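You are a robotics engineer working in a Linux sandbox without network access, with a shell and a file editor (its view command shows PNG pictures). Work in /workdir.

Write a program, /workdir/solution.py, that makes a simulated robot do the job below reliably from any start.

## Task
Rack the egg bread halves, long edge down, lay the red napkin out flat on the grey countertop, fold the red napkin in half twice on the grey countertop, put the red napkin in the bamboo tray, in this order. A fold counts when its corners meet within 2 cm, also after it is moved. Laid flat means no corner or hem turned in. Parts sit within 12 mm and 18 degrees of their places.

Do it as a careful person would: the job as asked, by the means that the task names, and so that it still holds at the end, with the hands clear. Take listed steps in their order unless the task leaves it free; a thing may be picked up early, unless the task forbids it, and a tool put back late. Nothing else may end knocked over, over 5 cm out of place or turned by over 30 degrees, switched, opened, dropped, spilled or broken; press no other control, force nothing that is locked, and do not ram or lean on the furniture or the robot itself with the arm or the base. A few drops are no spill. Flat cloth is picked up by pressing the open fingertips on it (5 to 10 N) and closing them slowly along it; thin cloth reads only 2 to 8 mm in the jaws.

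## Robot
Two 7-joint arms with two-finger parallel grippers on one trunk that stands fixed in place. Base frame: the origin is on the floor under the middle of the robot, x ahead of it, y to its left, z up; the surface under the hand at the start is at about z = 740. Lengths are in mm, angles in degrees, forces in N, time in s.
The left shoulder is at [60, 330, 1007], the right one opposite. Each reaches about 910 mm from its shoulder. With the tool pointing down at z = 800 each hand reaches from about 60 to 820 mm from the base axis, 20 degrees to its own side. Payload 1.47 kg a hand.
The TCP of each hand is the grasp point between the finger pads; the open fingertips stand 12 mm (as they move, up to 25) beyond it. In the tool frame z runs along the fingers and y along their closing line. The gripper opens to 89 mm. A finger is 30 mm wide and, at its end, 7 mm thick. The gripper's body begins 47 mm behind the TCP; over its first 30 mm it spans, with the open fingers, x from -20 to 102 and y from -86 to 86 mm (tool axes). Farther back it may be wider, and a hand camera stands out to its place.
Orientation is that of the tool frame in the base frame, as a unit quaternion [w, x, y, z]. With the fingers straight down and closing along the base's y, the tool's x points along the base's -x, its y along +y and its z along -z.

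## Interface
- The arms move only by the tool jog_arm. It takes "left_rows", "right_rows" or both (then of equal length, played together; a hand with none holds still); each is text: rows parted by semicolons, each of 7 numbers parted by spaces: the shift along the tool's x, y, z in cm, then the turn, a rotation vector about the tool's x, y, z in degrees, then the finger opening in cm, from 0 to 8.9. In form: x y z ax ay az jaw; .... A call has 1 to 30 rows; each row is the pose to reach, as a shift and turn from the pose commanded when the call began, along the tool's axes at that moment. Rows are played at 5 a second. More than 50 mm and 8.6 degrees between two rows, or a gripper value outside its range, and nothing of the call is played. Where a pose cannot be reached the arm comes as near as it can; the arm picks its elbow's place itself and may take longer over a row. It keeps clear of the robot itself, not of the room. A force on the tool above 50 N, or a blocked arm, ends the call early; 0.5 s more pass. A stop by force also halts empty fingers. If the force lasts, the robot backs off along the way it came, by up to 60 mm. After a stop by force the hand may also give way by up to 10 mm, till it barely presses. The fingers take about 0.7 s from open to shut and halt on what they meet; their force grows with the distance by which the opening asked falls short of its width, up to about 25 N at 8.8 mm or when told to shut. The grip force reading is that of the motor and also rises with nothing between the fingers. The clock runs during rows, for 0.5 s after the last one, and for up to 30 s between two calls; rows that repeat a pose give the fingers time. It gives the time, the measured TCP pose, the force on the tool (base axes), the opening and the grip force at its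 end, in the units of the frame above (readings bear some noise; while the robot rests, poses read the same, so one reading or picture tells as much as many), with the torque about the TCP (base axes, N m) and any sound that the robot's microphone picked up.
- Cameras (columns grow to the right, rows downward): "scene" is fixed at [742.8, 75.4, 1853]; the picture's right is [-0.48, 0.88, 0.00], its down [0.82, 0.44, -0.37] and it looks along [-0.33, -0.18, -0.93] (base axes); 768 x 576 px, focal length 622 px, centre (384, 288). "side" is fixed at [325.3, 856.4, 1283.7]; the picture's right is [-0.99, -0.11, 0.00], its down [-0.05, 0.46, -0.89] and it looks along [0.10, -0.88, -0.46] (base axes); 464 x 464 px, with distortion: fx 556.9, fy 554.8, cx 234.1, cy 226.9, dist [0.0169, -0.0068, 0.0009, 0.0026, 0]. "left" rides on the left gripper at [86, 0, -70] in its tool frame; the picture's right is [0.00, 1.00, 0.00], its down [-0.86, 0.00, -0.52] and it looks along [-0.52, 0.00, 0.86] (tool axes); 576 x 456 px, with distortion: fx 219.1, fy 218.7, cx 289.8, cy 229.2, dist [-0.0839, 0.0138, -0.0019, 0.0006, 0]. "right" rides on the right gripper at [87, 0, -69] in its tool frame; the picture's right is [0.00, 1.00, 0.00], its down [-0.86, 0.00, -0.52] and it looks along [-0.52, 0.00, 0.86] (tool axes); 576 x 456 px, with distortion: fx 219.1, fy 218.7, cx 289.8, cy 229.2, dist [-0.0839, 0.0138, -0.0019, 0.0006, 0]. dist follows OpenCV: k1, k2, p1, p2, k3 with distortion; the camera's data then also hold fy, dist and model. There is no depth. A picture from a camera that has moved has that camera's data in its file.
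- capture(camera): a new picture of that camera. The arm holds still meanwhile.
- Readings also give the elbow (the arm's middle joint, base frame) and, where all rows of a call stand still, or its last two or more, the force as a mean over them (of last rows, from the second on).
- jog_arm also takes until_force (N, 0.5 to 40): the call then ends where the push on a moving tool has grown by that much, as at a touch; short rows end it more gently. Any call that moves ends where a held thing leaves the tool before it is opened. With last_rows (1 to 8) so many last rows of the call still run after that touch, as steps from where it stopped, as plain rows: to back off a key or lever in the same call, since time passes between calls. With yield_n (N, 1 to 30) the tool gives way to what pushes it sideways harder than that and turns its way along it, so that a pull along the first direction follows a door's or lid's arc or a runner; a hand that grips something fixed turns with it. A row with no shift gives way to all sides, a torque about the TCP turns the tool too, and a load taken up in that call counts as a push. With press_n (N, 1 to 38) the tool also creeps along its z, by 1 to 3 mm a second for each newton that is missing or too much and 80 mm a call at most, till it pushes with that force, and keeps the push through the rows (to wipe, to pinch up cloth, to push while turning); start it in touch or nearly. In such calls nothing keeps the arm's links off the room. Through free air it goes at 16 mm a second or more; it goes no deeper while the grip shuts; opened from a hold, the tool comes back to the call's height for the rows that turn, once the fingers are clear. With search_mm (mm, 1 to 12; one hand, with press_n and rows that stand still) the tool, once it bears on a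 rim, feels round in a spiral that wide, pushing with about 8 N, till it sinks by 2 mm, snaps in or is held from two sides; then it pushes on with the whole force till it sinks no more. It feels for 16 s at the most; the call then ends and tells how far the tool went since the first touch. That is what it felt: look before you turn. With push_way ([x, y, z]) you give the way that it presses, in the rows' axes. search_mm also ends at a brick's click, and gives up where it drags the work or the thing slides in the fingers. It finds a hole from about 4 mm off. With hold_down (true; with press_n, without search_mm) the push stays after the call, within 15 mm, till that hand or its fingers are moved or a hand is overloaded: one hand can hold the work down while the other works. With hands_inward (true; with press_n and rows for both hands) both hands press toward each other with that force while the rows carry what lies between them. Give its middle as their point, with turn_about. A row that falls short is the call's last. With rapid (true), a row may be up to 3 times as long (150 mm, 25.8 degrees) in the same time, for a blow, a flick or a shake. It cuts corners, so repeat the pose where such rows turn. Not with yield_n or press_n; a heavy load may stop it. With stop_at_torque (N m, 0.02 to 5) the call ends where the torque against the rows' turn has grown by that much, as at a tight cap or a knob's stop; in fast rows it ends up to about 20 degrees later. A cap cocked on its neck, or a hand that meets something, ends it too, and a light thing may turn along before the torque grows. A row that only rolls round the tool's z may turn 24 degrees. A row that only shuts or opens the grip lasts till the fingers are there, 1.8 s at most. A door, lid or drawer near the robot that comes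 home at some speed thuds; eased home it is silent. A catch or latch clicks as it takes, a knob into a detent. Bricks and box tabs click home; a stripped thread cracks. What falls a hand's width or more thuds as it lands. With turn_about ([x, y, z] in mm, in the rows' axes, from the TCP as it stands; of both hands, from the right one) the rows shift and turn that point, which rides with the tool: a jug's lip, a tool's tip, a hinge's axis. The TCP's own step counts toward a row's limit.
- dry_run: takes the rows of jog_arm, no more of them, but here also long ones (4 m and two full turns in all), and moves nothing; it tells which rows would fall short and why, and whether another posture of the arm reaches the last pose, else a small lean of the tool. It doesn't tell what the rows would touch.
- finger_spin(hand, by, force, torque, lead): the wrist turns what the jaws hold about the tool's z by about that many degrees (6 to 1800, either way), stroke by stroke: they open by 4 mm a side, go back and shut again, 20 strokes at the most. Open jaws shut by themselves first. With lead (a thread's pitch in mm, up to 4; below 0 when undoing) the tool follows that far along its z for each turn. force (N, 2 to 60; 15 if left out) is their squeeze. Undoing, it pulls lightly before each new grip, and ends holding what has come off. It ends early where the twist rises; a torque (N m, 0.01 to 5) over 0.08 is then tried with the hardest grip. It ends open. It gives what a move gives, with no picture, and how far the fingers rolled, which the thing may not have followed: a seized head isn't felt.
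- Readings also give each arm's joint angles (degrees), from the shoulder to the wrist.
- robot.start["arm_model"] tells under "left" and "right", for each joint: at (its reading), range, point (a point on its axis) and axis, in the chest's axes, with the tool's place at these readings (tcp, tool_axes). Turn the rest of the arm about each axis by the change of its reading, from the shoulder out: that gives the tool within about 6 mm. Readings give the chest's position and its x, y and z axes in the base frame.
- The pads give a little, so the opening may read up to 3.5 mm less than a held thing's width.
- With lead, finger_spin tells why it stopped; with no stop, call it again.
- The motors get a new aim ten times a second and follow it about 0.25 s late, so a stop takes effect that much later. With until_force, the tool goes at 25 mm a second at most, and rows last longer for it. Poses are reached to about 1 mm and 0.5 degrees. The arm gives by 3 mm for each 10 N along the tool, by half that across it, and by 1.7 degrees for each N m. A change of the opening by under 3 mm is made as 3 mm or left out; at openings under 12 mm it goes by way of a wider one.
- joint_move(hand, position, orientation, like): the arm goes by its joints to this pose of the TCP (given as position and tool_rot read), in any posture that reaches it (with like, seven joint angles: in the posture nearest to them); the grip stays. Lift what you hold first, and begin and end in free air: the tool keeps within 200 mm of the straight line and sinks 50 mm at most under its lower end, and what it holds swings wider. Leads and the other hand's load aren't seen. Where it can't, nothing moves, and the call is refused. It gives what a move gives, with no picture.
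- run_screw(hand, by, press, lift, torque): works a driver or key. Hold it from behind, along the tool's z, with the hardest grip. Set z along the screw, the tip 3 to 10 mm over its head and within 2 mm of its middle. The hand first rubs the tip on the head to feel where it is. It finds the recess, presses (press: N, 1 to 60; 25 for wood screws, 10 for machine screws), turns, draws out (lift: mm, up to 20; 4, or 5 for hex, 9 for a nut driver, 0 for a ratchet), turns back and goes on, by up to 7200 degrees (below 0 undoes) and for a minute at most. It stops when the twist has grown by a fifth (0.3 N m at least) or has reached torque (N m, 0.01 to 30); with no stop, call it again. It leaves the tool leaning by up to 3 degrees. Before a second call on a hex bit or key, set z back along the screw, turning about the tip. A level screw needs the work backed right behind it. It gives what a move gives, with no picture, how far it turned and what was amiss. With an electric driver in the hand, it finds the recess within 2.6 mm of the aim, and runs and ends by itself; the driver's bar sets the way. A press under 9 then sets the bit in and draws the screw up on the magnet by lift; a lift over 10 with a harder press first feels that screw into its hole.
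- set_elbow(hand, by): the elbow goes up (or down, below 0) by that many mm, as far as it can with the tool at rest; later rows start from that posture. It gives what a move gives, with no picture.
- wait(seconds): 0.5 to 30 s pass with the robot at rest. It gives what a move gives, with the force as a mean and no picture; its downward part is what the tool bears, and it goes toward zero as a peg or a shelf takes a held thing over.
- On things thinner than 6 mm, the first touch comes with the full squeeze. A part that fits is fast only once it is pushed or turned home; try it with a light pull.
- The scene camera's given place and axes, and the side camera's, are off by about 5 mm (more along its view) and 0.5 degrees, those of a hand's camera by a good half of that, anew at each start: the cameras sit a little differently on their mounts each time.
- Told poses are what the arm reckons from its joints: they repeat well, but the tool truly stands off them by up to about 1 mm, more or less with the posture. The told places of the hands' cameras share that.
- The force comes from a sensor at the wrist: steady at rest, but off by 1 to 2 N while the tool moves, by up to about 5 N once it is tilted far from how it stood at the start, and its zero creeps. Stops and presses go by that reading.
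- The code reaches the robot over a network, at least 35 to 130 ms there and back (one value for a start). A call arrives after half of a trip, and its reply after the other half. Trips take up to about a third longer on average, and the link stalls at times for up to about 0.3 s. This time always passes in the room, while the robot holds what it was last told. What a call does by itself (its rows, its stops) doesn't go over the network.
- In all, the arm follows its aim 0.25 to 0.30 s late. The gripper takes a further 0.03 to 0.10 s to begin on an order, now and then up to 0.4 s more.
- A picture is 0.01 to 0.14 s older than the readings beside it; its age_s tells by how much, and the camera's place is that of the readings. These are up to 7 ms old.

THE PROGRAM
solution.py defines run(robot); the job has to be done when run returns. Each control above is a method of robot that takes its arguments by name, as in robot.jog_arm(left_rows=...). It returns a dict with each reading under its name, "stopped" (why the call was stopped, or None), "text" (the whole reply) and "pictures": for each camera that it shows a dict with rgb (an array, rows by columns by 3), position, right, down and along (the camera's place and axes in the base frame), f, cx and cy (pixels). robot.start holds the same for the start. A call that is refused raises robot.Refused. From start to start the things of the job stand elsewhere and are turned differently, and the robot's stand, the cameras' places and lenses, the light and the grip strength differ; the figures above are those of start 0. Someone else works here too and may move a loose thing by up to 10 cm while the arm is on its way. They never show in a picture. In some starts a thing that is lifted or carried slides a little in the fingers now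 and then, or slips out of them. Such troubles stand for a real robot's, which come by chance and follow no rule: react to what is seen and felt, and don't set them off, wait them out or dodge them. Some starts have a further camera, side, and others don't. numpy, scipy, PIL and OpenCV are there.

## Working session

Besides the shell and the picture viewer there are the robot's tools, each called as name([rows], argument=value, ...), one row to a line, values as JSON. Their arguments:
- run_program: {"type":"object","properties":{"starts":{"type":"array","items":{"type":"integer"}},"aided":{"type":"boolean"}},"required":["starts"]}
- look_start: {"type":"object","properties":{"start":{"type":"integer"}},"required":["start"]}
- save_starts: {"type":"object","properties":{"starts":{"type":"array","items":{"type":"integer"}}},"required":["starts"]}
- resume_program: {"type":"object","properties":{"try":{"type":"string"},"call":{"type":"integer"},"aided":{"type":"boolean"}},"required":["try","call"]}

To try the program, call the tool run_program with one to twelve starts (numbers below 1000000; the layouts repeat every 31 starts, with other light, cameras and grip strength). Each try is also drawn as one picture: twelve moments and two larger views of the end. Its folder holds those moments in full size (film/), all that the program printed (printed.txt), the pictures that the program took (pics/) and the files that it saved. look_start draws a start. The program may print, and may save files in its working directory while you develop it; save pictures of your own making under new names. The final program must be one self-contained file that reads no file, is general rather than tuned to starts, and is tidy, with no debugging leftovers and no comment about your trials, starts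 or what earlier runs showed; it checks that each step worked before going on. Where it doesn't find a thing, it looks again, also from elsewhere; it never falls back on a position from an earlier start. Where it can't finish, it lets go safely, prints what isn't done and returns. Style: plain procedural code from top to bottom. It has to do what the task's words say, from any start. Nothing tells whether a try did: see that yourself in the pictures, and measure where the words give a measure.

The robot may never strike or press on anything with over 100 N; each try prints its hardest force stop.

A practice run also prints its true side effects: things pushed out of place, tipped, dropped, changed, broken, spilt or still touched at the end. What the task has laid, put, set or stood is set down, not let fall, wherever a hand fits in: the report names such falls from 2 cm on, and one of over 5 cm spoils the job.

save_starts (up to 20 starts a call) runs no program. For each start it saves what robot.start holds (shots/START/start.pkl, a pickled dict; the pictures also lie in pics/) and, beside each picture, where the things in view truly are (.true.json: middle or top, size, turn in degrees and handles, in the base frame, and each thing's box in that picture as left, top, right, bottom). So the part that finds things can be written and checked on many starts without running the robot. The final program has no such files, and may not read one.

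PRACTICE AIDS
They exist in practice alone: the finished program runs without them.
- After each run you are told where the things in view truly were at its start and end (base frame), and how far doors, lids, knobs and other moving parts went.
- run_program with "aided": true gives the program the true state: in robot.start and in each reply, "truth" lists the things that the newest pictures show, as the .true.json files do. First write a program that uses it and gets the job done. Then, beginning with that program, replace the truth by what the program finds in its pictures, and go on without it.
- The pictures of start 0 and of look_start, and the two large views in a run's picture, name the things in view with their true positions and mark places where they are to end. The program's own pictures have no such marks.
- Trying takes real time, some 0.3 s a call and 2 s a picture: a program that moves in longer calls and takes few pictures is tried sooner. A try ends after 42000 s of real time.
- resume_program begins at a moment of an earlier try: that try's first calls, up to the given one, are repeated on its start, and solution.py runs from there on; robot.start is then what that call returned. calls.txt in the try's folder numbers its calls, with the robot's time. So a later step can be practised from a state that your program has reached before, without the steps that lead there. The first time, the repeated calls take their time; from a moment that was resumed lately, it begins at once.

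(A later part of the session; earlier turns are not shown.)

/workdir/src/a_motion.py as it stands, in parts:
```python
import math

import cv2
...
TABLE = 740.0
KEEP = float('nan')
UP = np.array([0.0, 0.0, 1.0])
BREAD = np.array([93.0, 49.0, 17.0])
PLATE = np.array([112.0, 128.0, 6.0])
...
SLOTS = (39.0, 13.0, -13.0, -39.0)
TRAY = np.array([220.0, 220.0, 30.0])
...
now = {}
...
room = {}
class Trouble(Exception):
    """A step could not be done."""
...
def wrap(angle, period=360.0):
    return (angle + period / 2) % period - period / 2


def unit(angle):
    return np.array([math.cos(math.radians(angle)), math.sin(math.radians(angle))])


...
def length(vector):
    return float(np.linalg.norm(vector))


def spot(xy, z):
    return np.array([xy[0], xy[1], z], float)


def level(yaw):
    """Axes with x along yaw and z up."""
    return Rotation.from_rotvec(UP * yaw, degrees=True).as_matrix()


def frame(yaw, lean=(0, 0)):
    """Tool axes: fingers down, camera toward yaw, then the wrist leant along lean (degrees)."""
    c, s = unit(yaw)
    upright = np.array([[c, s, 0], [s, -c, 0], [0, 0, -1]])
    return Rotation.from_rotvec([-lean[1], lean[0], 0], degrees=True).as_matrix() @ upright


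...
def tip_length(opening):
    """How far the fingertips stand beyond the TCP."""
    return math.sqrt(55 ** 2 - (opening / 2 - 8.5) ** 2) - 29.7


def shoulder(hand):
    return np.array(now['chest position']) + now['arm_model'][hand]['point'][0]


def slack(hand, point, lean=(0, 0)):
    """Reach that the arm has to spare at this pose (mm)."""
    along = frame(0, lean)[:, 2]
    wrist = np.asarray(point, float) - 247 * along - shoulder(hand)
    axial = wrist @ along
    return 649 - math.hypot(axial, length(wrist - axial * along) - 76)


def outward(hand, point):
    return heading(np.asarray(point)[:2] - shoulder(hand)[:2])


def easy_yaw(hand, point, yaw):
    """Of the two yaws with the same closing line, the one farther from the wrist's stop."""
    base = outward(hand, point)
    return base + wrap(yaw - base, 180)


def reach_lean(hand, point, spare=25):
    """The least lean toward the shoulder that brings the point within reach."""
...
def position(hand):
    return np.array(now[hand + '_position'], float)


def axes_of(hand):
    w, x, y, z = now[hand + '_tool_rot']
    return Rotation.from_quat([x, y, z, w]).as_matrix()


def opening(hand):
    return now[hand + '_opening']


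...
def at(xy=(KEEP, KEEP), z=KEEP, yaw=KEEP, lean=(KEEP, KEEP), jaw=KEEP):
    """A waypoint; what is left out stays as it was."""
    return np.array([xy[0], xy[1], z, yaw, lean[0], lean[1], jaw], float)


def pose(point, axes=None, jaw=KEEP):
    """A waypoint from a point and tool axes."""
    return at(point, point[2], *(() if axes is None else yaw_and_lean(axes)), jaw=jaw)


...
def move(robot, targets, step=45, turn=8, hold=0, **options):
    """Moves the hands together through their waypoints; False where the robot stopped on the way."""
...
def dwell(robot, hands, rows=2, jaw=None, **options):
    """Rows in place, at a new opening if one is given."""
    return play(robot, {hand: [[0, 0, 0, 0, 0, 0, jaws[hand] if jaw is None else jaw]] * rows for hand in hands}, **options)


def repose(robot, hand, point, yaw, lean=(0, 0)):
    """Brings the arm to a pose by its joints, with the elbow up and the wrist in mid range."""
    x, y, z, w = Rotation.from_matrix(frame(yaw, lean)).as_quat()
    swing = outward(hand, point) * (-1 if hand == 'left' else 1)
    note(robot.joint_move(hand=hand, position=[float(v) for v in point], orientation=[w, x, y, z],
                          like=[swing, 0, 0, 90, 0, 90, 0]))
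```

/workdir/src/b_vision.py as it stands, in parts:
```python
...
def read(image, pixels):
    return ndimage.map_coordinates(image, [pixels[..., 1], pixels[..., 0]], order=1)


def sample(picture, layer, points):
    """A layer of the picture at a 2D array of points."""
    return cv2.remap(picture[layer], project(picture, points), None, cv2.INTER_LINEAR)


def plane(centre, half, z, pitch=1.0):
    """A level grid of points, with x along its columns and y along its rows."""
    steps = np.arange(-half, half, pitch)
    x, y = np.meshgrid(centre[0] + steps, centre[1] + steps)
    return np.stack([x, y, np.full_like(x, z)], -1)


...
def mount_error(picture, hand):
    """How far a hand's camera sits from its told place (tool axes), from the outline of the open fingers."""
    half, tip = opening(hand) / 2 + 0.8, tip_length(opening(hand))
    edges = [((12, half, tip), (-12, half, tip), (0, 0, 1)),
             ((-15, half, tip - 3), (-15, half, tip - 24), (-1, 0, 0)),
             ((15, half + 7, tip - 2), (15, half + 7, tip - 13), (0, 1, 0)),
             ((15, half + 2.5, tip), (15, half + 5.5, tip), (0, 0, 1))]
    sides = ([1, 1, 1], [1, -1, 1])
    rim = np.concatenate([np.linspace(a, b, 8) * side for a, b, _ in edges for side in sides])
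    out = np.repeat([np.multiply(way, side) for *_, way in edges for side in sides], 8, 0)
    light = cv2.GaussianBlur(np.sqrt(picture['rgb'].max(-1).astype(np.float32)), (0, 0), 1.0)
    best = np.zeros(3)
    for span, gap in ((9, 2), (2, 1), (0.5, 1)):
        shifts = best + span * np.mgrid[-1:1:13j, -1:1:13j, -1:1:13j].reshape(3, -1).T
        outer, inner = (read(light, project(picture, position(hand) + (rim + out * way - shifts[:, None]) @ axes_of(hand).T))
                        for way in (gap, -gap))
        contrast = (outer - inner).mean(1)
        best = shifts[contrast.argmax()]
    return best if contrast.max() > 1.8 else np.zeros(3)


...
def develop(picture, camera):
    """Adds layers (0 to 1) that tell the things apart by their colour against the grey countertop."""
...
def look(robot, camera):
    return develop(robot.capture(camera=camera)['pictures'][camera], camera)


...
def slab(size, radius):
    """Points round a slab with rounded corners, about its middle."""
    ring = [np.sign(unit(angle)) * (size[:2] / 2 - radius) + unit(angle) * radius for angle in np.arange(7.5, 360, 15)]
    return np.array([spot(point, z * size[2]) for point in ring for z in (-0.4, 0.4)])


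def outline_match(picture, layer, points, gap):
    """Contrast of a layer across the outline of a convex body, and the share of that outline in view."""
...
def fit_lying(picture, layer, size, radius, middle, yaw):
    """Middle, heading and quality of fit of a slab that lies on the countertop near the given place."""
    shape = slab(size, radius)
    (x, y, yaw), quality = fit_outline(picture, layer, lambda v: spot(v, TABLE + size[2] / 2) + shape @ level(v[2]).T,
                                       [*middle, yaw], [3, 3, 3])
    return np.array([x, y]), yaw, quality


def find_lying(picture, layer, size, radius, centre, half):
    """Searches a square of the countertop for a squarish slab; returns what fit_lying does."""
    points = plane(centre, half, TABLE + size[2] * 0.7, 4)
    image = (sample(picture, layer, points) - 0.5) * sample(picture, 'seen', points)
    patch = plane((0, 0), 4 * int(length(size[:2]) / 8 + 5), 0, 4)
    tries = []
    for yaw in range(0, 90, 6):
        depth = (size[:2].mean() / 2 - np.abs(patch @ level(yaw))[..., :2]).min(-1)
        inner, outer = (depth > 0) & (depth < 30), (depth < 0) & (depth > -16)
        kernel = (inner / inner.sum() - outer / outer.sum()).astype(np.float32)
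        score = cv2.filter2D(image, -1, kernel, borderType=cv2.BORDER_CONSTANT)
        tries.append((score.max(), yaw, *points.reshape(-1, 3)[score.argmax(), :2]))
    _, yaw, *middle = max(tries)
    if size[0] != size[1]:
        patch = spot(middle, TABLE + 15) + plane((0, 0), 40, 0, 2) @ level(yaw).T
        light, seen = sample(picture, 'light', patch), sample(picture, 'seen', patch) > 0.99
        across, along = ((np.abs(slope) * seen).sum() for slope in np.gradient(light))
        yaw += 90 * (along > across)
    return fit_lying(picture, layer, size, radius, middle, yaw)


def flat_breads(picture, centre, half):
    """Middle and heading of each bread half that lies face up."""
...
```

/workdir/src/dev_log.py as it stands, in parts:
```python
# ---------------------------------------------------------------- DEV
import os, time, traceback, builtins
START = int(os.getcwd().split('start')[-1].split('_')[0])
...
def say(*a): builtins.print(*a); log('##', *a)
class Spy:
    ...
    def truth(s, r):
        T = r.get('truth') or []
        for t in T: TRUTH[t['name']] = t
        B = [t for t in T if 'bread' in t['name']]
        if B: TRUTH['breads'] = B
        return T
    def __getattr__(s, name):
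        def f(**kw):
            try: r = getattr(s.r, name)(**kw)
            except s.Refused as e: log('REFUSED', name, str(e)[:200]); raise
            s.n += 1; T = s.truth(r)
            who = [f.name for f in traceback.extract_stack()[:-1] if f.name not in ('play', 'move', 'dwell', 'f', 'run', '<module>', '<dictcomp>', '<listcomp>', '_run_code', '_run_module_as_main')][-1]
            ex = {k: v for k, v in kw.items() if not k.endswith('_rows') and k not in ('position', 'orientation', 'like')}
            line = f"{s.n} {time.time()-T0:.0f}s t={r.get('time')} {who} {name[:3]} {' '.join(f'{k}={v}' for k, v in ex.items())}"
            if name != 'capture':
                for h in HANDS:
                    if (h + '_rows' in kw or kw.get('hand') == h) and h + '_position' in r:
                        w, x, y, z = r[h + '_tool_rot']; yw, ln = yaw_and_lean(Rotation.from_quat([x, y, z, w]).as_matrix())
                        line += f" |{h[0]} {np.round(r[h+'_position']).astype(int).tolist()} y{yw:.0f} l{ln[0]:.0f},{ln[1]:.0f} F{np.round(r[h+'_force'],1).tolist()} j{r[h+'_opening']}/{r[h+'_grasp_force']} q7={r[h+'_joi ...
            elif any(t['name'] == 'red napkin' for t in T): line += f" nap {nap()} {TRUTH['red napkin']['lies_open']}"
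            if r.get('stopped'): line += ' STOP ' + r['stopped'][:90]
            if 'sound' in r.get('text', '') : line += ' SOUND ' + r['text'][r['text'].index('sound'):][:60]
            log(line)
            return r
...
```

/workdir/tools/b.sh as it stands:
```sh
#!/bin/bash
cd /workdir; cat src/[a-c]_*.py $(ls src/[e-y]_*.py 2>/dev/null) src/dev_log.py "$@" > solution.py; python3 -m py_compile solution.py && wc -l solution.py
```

```bash
cd /workdir; python3 - <<'E'
s=open('/workdir/src/b_vision.py').read()
s=s.replace("opening(hand) / 2 + 0.8, tip_length","opening(hand) / 2 + 1.0, tip_length")
s=s.replace('''def find_lying(picture, layer, size, radius, centre, half):
    """Searches a square of the countertop for a squarish slab; returns what fit_lying does."""
    points = plane(centre, half, TABLE + size[2] * 0.7, 4)
    image = (sample(picture, layer, points) - 0.5) * sample(picture, 'seen', points)
''','''def find_lying(picture, layer, size, radius, centre, half, apart_from=()):
    """Searches a square of the countertop for a squarish slab; returns what fit_lying does."""
    points = plane(centre, half, TABLE + size[2] * 0.7, 4)
    image = (sample(picture, layer, points) - 0.5) * sample(picture, 'seen', points)
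    for middle, yaw, *sides in apart_from:
        image[(np.abs((points - spot(middle, 0)) @ level(yaw))[..., :2] < np.array(sides) / 2 + 6).all(-1)] = -0.5
''')
s+='''

def slid_by(picture, middle, axes):
    """How far along its length an upright bread half is from the given place, and how well it shows there."""
    shape = middle + slab(BREAD, 9) @ axes.T
    shifts = np.arange(-30.0, 31)
    matches = np.array([outline_match(picture, 'bread', shape + shift * axes[:, 0], 3)[0] for shift in shifts])
    return shifts[ndimage.gaussian_filter1d(matches, 1).argmax()], matches.max()


# ---------------------------------------------------------------- looking round

def stand_aside(robot, hand):
    """Takes an empty hand up and out to its own side."""
    y = 480 if hand == 'left' else room['lane']
    move(robot, {hand: at(z=max(position(hand)[2], 900))})
    repose(robot, hand, (330, y, 980), 0)


def lookouts(robot):
    """Pictures of the countertop from one place after another."""
    yield look(robot, 'scene')
    stand_aside(robot, 'left')
    move(robot, {'right': at(z=max(position('right')[2], 900), jaw=88)})
    for x, y in ((400, 0), (540, 110), (400, 280), (560, 380)):
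        repose(robot, 'right', (x, room['lane'] + y, 1060), 180)
        yield look(robot, 'right')
    stand_aside(robot, 'right')
    yield look(robot, 'scene')


def search(robot, finder, pictures=()):
    """The first thing that finder returns for the given pictures, or else for new ones; None if there is none."""
    for picture in itertools.chain(pictures, lookouts(robot)):
        found = finder(picture)
        if found:
            return found
    return None


def tray_in(picture):
    middle, yaw, quality = find_lying(picture, 'warm', TRAY, 20, (560, room['lane']), 480)
    return (middle, wrap(yaw, 90)) if quality > 0.65 else None


def rack_in(picture, centre=None, half=480):
    others = [(*room['tray'], *TRAY[:2])] + [(*bread, *BREAD[:2]) for bread in room['breads']]
    middle, yaw, quality = find_lying(picture, 'wood', PLATE, 10, (620, room['lane']) if centre is None else centre, half, others)
    return (middle, yaw) if quality > 0.5 else None


def breads_in(picture):
    found = flat_breads(picture, (600, room['lane'] + 150), 540)
    return [bread for bread in found if 'rack' not in room or length(bread[0] - room['rack'][0]) > 70]


def survey(robot):
    """Finds the tray, the bread and the rack, and from them how far the hands may go."""
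    room.update(lane=position('right')[1], breads=[])
    pictures = [develop(robot.start['pictures'][camera], camera) for camera in ('right', 'scene', 'left')]
    room['tray'] = search(robot, tray_in, pictures)
    if not room['tray']:
        raise Trouble('the tray was not found')
    rim = spot(room['tray'][0], 0) + slab(TRAY, 20) @ level(room['tray'][1]).T
    room.update(front=rim[:, 0].min(), wall=rim[:, 1].min() - 5, lane=room['tray'][0][1] + 110)
    for picture in pictures:
        room['breads'] += [new for new in breads_in(picture) if all(length(new[0] - old[0]) > 40 for old in room['breads'])]
    room['rack'] = search(robot, rack_in, pictures)
    if not room['rack']:
        raise Trouble('the rack was not found')
'''
open('/workdir/src/b_vision.py','w').write(s)
s=open('/workdir/src/a_motion.py').read()
s=s.replace("import math\n","import itertools\nimport math\n")
open('/workdir/src/a_motion.py','w').write(s)
s=open('/workdir/src/dev_log.py').read()
s=s.replace("import os, time, traceback, builtins","import os, time, traceback, builtins, pickle")
s=s.replace("""        for t in T: TRUTH[t['name']] = t
""","""        for t in T:
            o = TRUTH.get(t['name'])
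            if o and t['name'] in ('toast rack', 'bamboo tray') and length(np.subtract(o['centre'], t['centre'])) > 6: say('TRUTHMOVE', t['name'], o['centre'], o['yaw'], t['centre'], t['yaw'], now['time'])
            TRUTH[t['name']] = t
""")
s=s.replace("""who = [f.name for f in traceback.extract_stack()[:-1] if f.name not in ('play', 'move', 'dwell', 'f', 'run', '<module>', '<dictcomp>', '<listcomp>', '_run_code', '_run_module_as_main')][-1]""",
"""fr = [f for f in traceback.extract_stack()[:-1] if f.name not in ('play', 'move', 'dwell', 'look', 'cap', 'repose', 'f', 'run', '<module>', '<dictcomp>', '<listcomp>', '_run_code', '_run_module_as_main')][-1]; who = fr.name
            if name == 'capture':
                with open('caps.pkl', 'ab') as fh: pickle.dump(dict(n=s.n, who=who, line=fr.lineno, camera=kw['camera'], now={k: v for k, v in now.items() if k not in ('truth', 'text')}, truth=T, greys=dict(greys), mounts=dict(mounts), room=dict(room)), fh)""")
open('/workdir/src/dev_log.py','w').write(s)
E
cat > src/c_bread.py <<'E'


# ---------------------------------------------------------------- the bread
#
# A half that lies flat can only be taken across its width, and has to be held by its faces to go into a slot.
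# So the right hand passes it to the left, which rolls it upright and gives it back.
# A half's axes are its length, width and thickness.

PASS_TILT = 30
TO_LEFT = np.array([0, *unit(PASS_TILT)])
PASS_UP = np.array([0, *unit(PASS_TILT + 90)])
SOFT = 4


def spanned(lengthwise, widthwise):
    return np.stack([lengthwise, widthwise, np.cross(lengthwise, widthwise)], 1)


def passing_place():
    return np.array([430, max(room['wall'] + 400, -380), 880])


def held_as(middle, axes):
    """A thing's place and axes as the right tool sees them."""
    back = axes_of('right').T
    return back @ (middle - position('right')), back @ axes


def bringing(held, middle, axes):
    """The waypoint at which the right hand has what it holds at this place."""
    tool = axes @ held[1].T
    return pose(middle - tool @ held[0], tool)


def holds(hand, size):
    return abs(opening(hand) - size) < 4.5 and now[hand + '_grasp_force'] > 2.5


def grip(robot, hand, size):
    """Closes softly on bread of this size."""
    dwell(robot, [hand], 2, size - SOFT)
    return holds(hand, size)


def leans_to_reach(tip, yaw, most_across):
    """The least leans, along yaw and across it, with which the right fingertips get to a point."""
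    toward = -unit(outward('right', tip))
    along, across = (way if way @ toward > 0 else -way for way in (unit(yaw), unit(yaw + 90)))
    for first, second in sorted(itertools.product(range(0, 42, 2), range(most_across + 1)), key=lambda t: t[0] + 4 * t[1]):
        lean = along * first + across * second
        if slack('right', tip - 24 * frame(yaw, lean)[:, 2], lean) >= 12:
            return along * first, across * second
    return None


def off_the_wall(point, yaw):
    """Of the two yaws with this closing line, one that suits the wrist and keeps the camera off the wall."""
    yaw = easy_yaw('right', point, yaw)
    return yaw + 180 if point[1] + 110 * unit(yaw)[1] - 45 < room['wall'] and unit(yaw)[1] < -0.2 else yaw


def draw_nearer(robot, middle, yaw):
    """Hooks the fingertips behind a half that is too far off to grip and slides it in."""
    way = outward('right', middle)
    behind = np.abs(unit(way - yaw)) @ BREAD[:2] / 2 + 8
    tip = spot(middle + unit(way) * behind, TABLE + 14)
    axes = frame(way, reach_lean('right', tip + 40 * UP, 5))
    start, out = tip - tip_length(40) * axes[:, 2], spot(unit(way), 0)
    pull = length(middle - shoulder('right')[:2]) - 675
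    move(robot, {'right': [pose(start - 40 * out + 70 * UP, axes, 40), pose(start + 30 * UP)]})
    move(robot, {'right': pose(start)}, until_force=5)
    move(robot, {'right': pose(position('right') - pull * out)}, step=12)
    move(robot, {'right': [pose(position('right') + 8 * out + 5 * UP), at(z=start[2] + 60)]}, step=20)
    return middle - pull * unit(way)


def pick_bread(robot, middle, yaw):
    """Takes the half near this place across its width and lifts it; returns how it is held, or None."""
    for _ in range(4):
        yaw = off_the_wall(middle, yaw)
        leans = leans_to_reach(spot(middle, TABLE + 8), yaw, 6)
        axes = frame(yaw, sum(leans) if leans else reach_lean('right', spot(middle, TABLE + 40)))
        tip = spot(middle - 6 * unit(yaw), TABLE + 2.5 + 15 * abs(axes[2, 0]) + 28 * abs(axes[2, 1]))
        down = tip - tip_length(BREAD[1]) * axes[:, 2]
        move(robot, {'right': pose(down - 75 * axes[:, 2], axes, 64)}, hold=1)
        found = flat_breads(look(robot, 'right'), middle, 190)
        others = [bread[0] for bread in room['breads']] + [room['rack'][0]]
        found.sort(key=lambda bread: length(bread[0] - middle) + 200 * any(length(bread[0] - other) < 25 for other in others))
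        if not found or length(found[0][0] - room['rack'][0]) < 70:
            return None
        shift, turn = found[0][0] - middle, wrap(found[0][1] - yaw, 180)
        middle, yaw = middle + shift, yaw + turn
        room['breads'] = [bread for bread in room['breads'] if length(bread[0] - middle) > 30]
        if length(shift) > 20 or abs(turn) > 12:
            continue
        if not leans:
            middle = draw_nearer(robot, middle, yaw)
            continue
        axes = level(turn) @ axes
        down = tip + spot(shift, 0) - tip_length(BREAD[1]) * axes[:, 2]
        move(robot, {'right': pose(down - 22 * axes[:, 2], axes)}, step=30)
        move(robot, {'right': pose(down)}, step=4, until_force=5)
        if position('right')[2] < down[2] + 9 and grip(robot, 'right', BREAD[1]):
            held = held_as(spot(middle, position('right')[2] - down[2] + TABLE + BREAD[2] / 2), level(yaw))
            move(robot, {'right': pose(down - 30 * axes[:, 2] + 70 * UP)}, step=30)
            if holds('right', BREAD[1]):
                return held
        dwell(robot, ['right'], 2, 64)
        move(robot, {'right': pose(down - 75 * axes[:, 2])})
    return None


def left_beside(gap, yaw=KEEP, jaw=KEEP):
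    """The left hand's waypoint on the line along which it takes a half by its end."""
    point = passing_place() + TO_LEFT * (BREAD[0] / 2 - 22 + tip_length(BREAD[2]) + gap)
    return at(point, point[2], yaw, (0, 90 - PASS_TILT), jaw)


def pass_to_left(robot, held, axes, size):
    """The right hand, which grips this size, gives its half to the left."""
    roll = 0 if size == BREAD[1] else 90
    move(robot, {'right': bringing(held, passing_place(), axes), 'left': left_beside(70, roll, 36)}, step=40)
    if not holds('right', size):
        return False
    move(robot, {'left': left_beside(0)}, step=25)
    if not grip(robot, 'left', BREAD[2]):
        dwell(robot, ['left'], 2, 36)
        move(robot, {'left': left_beside(70)})
        return False
    dwell(robot, ['right'], 2, size + 15)
    move(robot, {'right': pose(position('right') - 60 * axes_of('right')[:, 2])}, step=30)
    return holds('left', BREAD[2])


def take_upright(robot, tilt):
    """The right hand takes the half from the left by its faces, leaning back from its camera by tilt."""
    side = -1 if tilt < 0 else 1
    axes = frame(90 * side, (0, -PASS_TILT - abs(tilt)))
    depth = 13 - 5 * math.sin(math.radians(abs(tilt)))
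    point = passing_place() + PASS_UP * (BREAD[1] / 2 - depth) - tip_length(BREAD[2]) * axes[:, 2]
    move(robot, {'left': left_beside(0, 90), 'right': pose(point - 50 * axes[:, 2], axes, 36)})
    look(robot, 'right')
    move(robot, {'right': pose(point)}, step=20)
    if not grip(robot, 'right', BREAD[2]):
        return None
    held = held_as(passing_place(), spanned(side * TO_LEFT, PASS_UP))
    dwell(robot, ['left'], 2, 36)
    move(robot, {'left': left_beside(60)})
    return held


def seat_of(slot):
    """Where the middle of a half that stands in this slot is."""
    middle, yaw = room['rack']
    return spot(middle + unit(yaw + 90) * SLOTS[slot], TABLE + PLATE[2] + BREAD[1] / 2 + 1)


def track_rack(picture):
    """Renews the rack's place from a near picture; returns how far that shifted it, or None if it is not seen."""
    middle, yaw = room['rack']
    *found, quality = fit_lying(picture, 'wood', PLATE, 10, middle, yaw)
    if quality < 0.55:
        found = rack_in(picture, middle, 200)
    if not found:
        return None
    room['rack'] = found[0], yaw + wrap(found[1] - yaw, 180)
    return length(found[0] - middle) + abs(room['rack'][1] - yaw)


def inspect_rack(robot):
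    """Looks at the rack from near by, till two pictures agree."""
    for _ in range(4):
        middle, yaw = room['rack']
        way = outward('right', middle)
        point = spot(middle - 15 * unit(way), 900)
        move(robot, {'right': at(point, point[2], way, reach_lean('right', point), 88)}, hold=1)
        found = rack_in(look(robot, 'right'), middle, 200) or search(robot, rack_in)
        if not found:
            break
        room['rack'] = found[0], yaw + wrap(found[1] - yaw, 180)
        if length(found[0] - middle) < 25:
            return
    raise Trouble('the rack was not found')


def way_into(slot):
    """The tool's yaw and leans for this slot."""
    seat = seat_of(slot)
    yaw = off_the_wall(seat, room['rack'][1])
    leans = leans_to_reach(seat + 40 * UP, yaw, 11)
    if not leans:
        raise Trouble('the rack is out of reach')
    return yaw, -leans[0] @ unit(yaw), leans[1]


def stand_in(robot, held, tilt, slot):
    """Lowers the held half into a slot and lets go; False if the grip does not suit the rack's place."""
    misses = 0
    for _ in range(8):
        yaw, needed, across = way_into(slot)
        if abs(needed) > 6 and abs(needed) - tilt * np.sign(needed) > 6:
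            return False
        axes = Rotation.from_rotvec([-across[1], across[0], 0], degrees=True).as_matrix() @ spanned(spot(unit(yaw), 0), UP)
        over = seat_of(slot) + 58 * axes[:, 1] - 12 * spot(unit(yaw), 0) * np.sign(tilt)
        high = [bringing(held, over + 25 * UP - tilt * spot(unit(yaw), 0), axes)] * int(length(position('right') - over) > 110)
        move(robot, {'right': high + [bringing(held, over, axes)]}, step=40, hold=1)
        if not holds('right', BREAD[2]):
            return False
        picture = look(robot, 'right')
        shift = track_rack(picture)
        if shift is None:
            return False
        if shift > 12:
            continue
        slid, _ = slid_by(picture, position('right') + axes_of('right') @ held[0], axes_of('right') @ held[1])
        axes = level(wrap(room['rack'][1] - yaw, 180)) @ axes
        seat = seat_of(slot) - 8 * spot(axes[:, 1], 0) + 1.5 * UP + (0, 3, -3, 0)[misses % 4] * axes[:, 2]
        move(robot, {'right': bringing(held, seat + 42 * axes[:, 1], axes)}, step=25)
        if move(robot, {'right': bringing(held, seat + 18 * axes[:, 1], axes)}, step=4, until_force=3):
            move(robot, {'right': bringing(held, seat, axes)}, step=2.5, until_force=3)
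        short = (position('right') + axes_of('right') @ held[0] - seat)[2]
        say('  in', slot, 'shift', round(shift, 1), 'slid', slid, 'short', round(short), 'tilt', round(tilt), round(length(across)))
        if short < 17:
            dwell(robot, ['right'], 2, BREAD[2] + 7)
            move(robot, {'right': pose(position('right') + 50 * axes[:, 1] - 25 * axes_of('right')[:, 2])}, step=20, hold=1)
            return True
        misses += 1
    return False


def rack_breads(robot):
    stand = left_beside(170, 0, 36)
    repose(robot, 'left', stand[:3], 0, stand[4:6])
    move(robot, {'right': at(z=960)})
    repose(robot, 'right', (500, room['lane'], 950), 0)
    inspect_rack(robot)
    slot = 0
    for _ in range(4 * len(SLOTS)):
        if slot == len(SLOTS):
            return
        room['breads'] = room['breads'] or search(robot, breads_in)
        if not room['breads']:
            break
        room['breads'].sort(key=lambda bread: length(bread[0] - shoulder('right')[:2]))
        move(robot, {'left': stand})
        held = pick_bread(robot, *room['breads'].pop(0))
        if not held or not pass_to_left(robot, held, spanned(TO_LEFT, np.cross(PASS_UP, TO_LEFT)), BREAD[1]):
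            say('  lost 1', held is None, opening('right'), opening('left'), now['stopped'])
            continue
        for _ in range(3):
            tilt = way_into(slot)[1]
            held = take_upright(robot, tilt)
            if held and stand_in(robot, held, tilt, slot):
                picture = look(robot, 'right')
                track_rack(picture)
                slid = slid_by(picture, seat_of(slot), spanned(spot(unit(room['rack'][1]), 0), UP))
                say('  seen', np.round(slid, 2), 'true', true_slot(slot))
                slot += 1
                break
            say('  lost 2', held is None, opening('right'), opening('left'), now['stopped'])
            side = -1 if tilt < 0 else 1
            if not held or not holds('right', BREAD[2]) or not pass_to_left(robot, held, spanned(side * TO_LEFT, PASS_UP), BREAD[2]):
                break
            inspect_rack(robot)
    raise Trouble('not every bread half is in the rack')
E
cat > dev/b2.py <<'E'

def true_slot(slot):
    r = TRUTH['toast rack']; yaw = room['rack'][1] + wrap(r['yaw'] - room['rack'][1], 180)
    seat = spot(np.array(r['centre'][:2]) + unit(yaw + 90) * SLOTS[slot], 771)
    t = min(TRUTH['breads'], key=lambda t: length(np.array(t['centre']) - seat))
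    return ((np.array(t['centre']) - seat) @ level(yaw)).round().astype(int).tolist(), t['tilt'], 'rack', (spot(room['rack'][0] - r['centre'][:2], 0) @ level(yaw))[:2].round().astype(int).tolist(), round(room['rack'][1] - yaw)
def main(robot):
    survey(robot)
    rack_breads(robot)
E
tools/b.sh dev/b2.py
```

```text
817 solution.py
```

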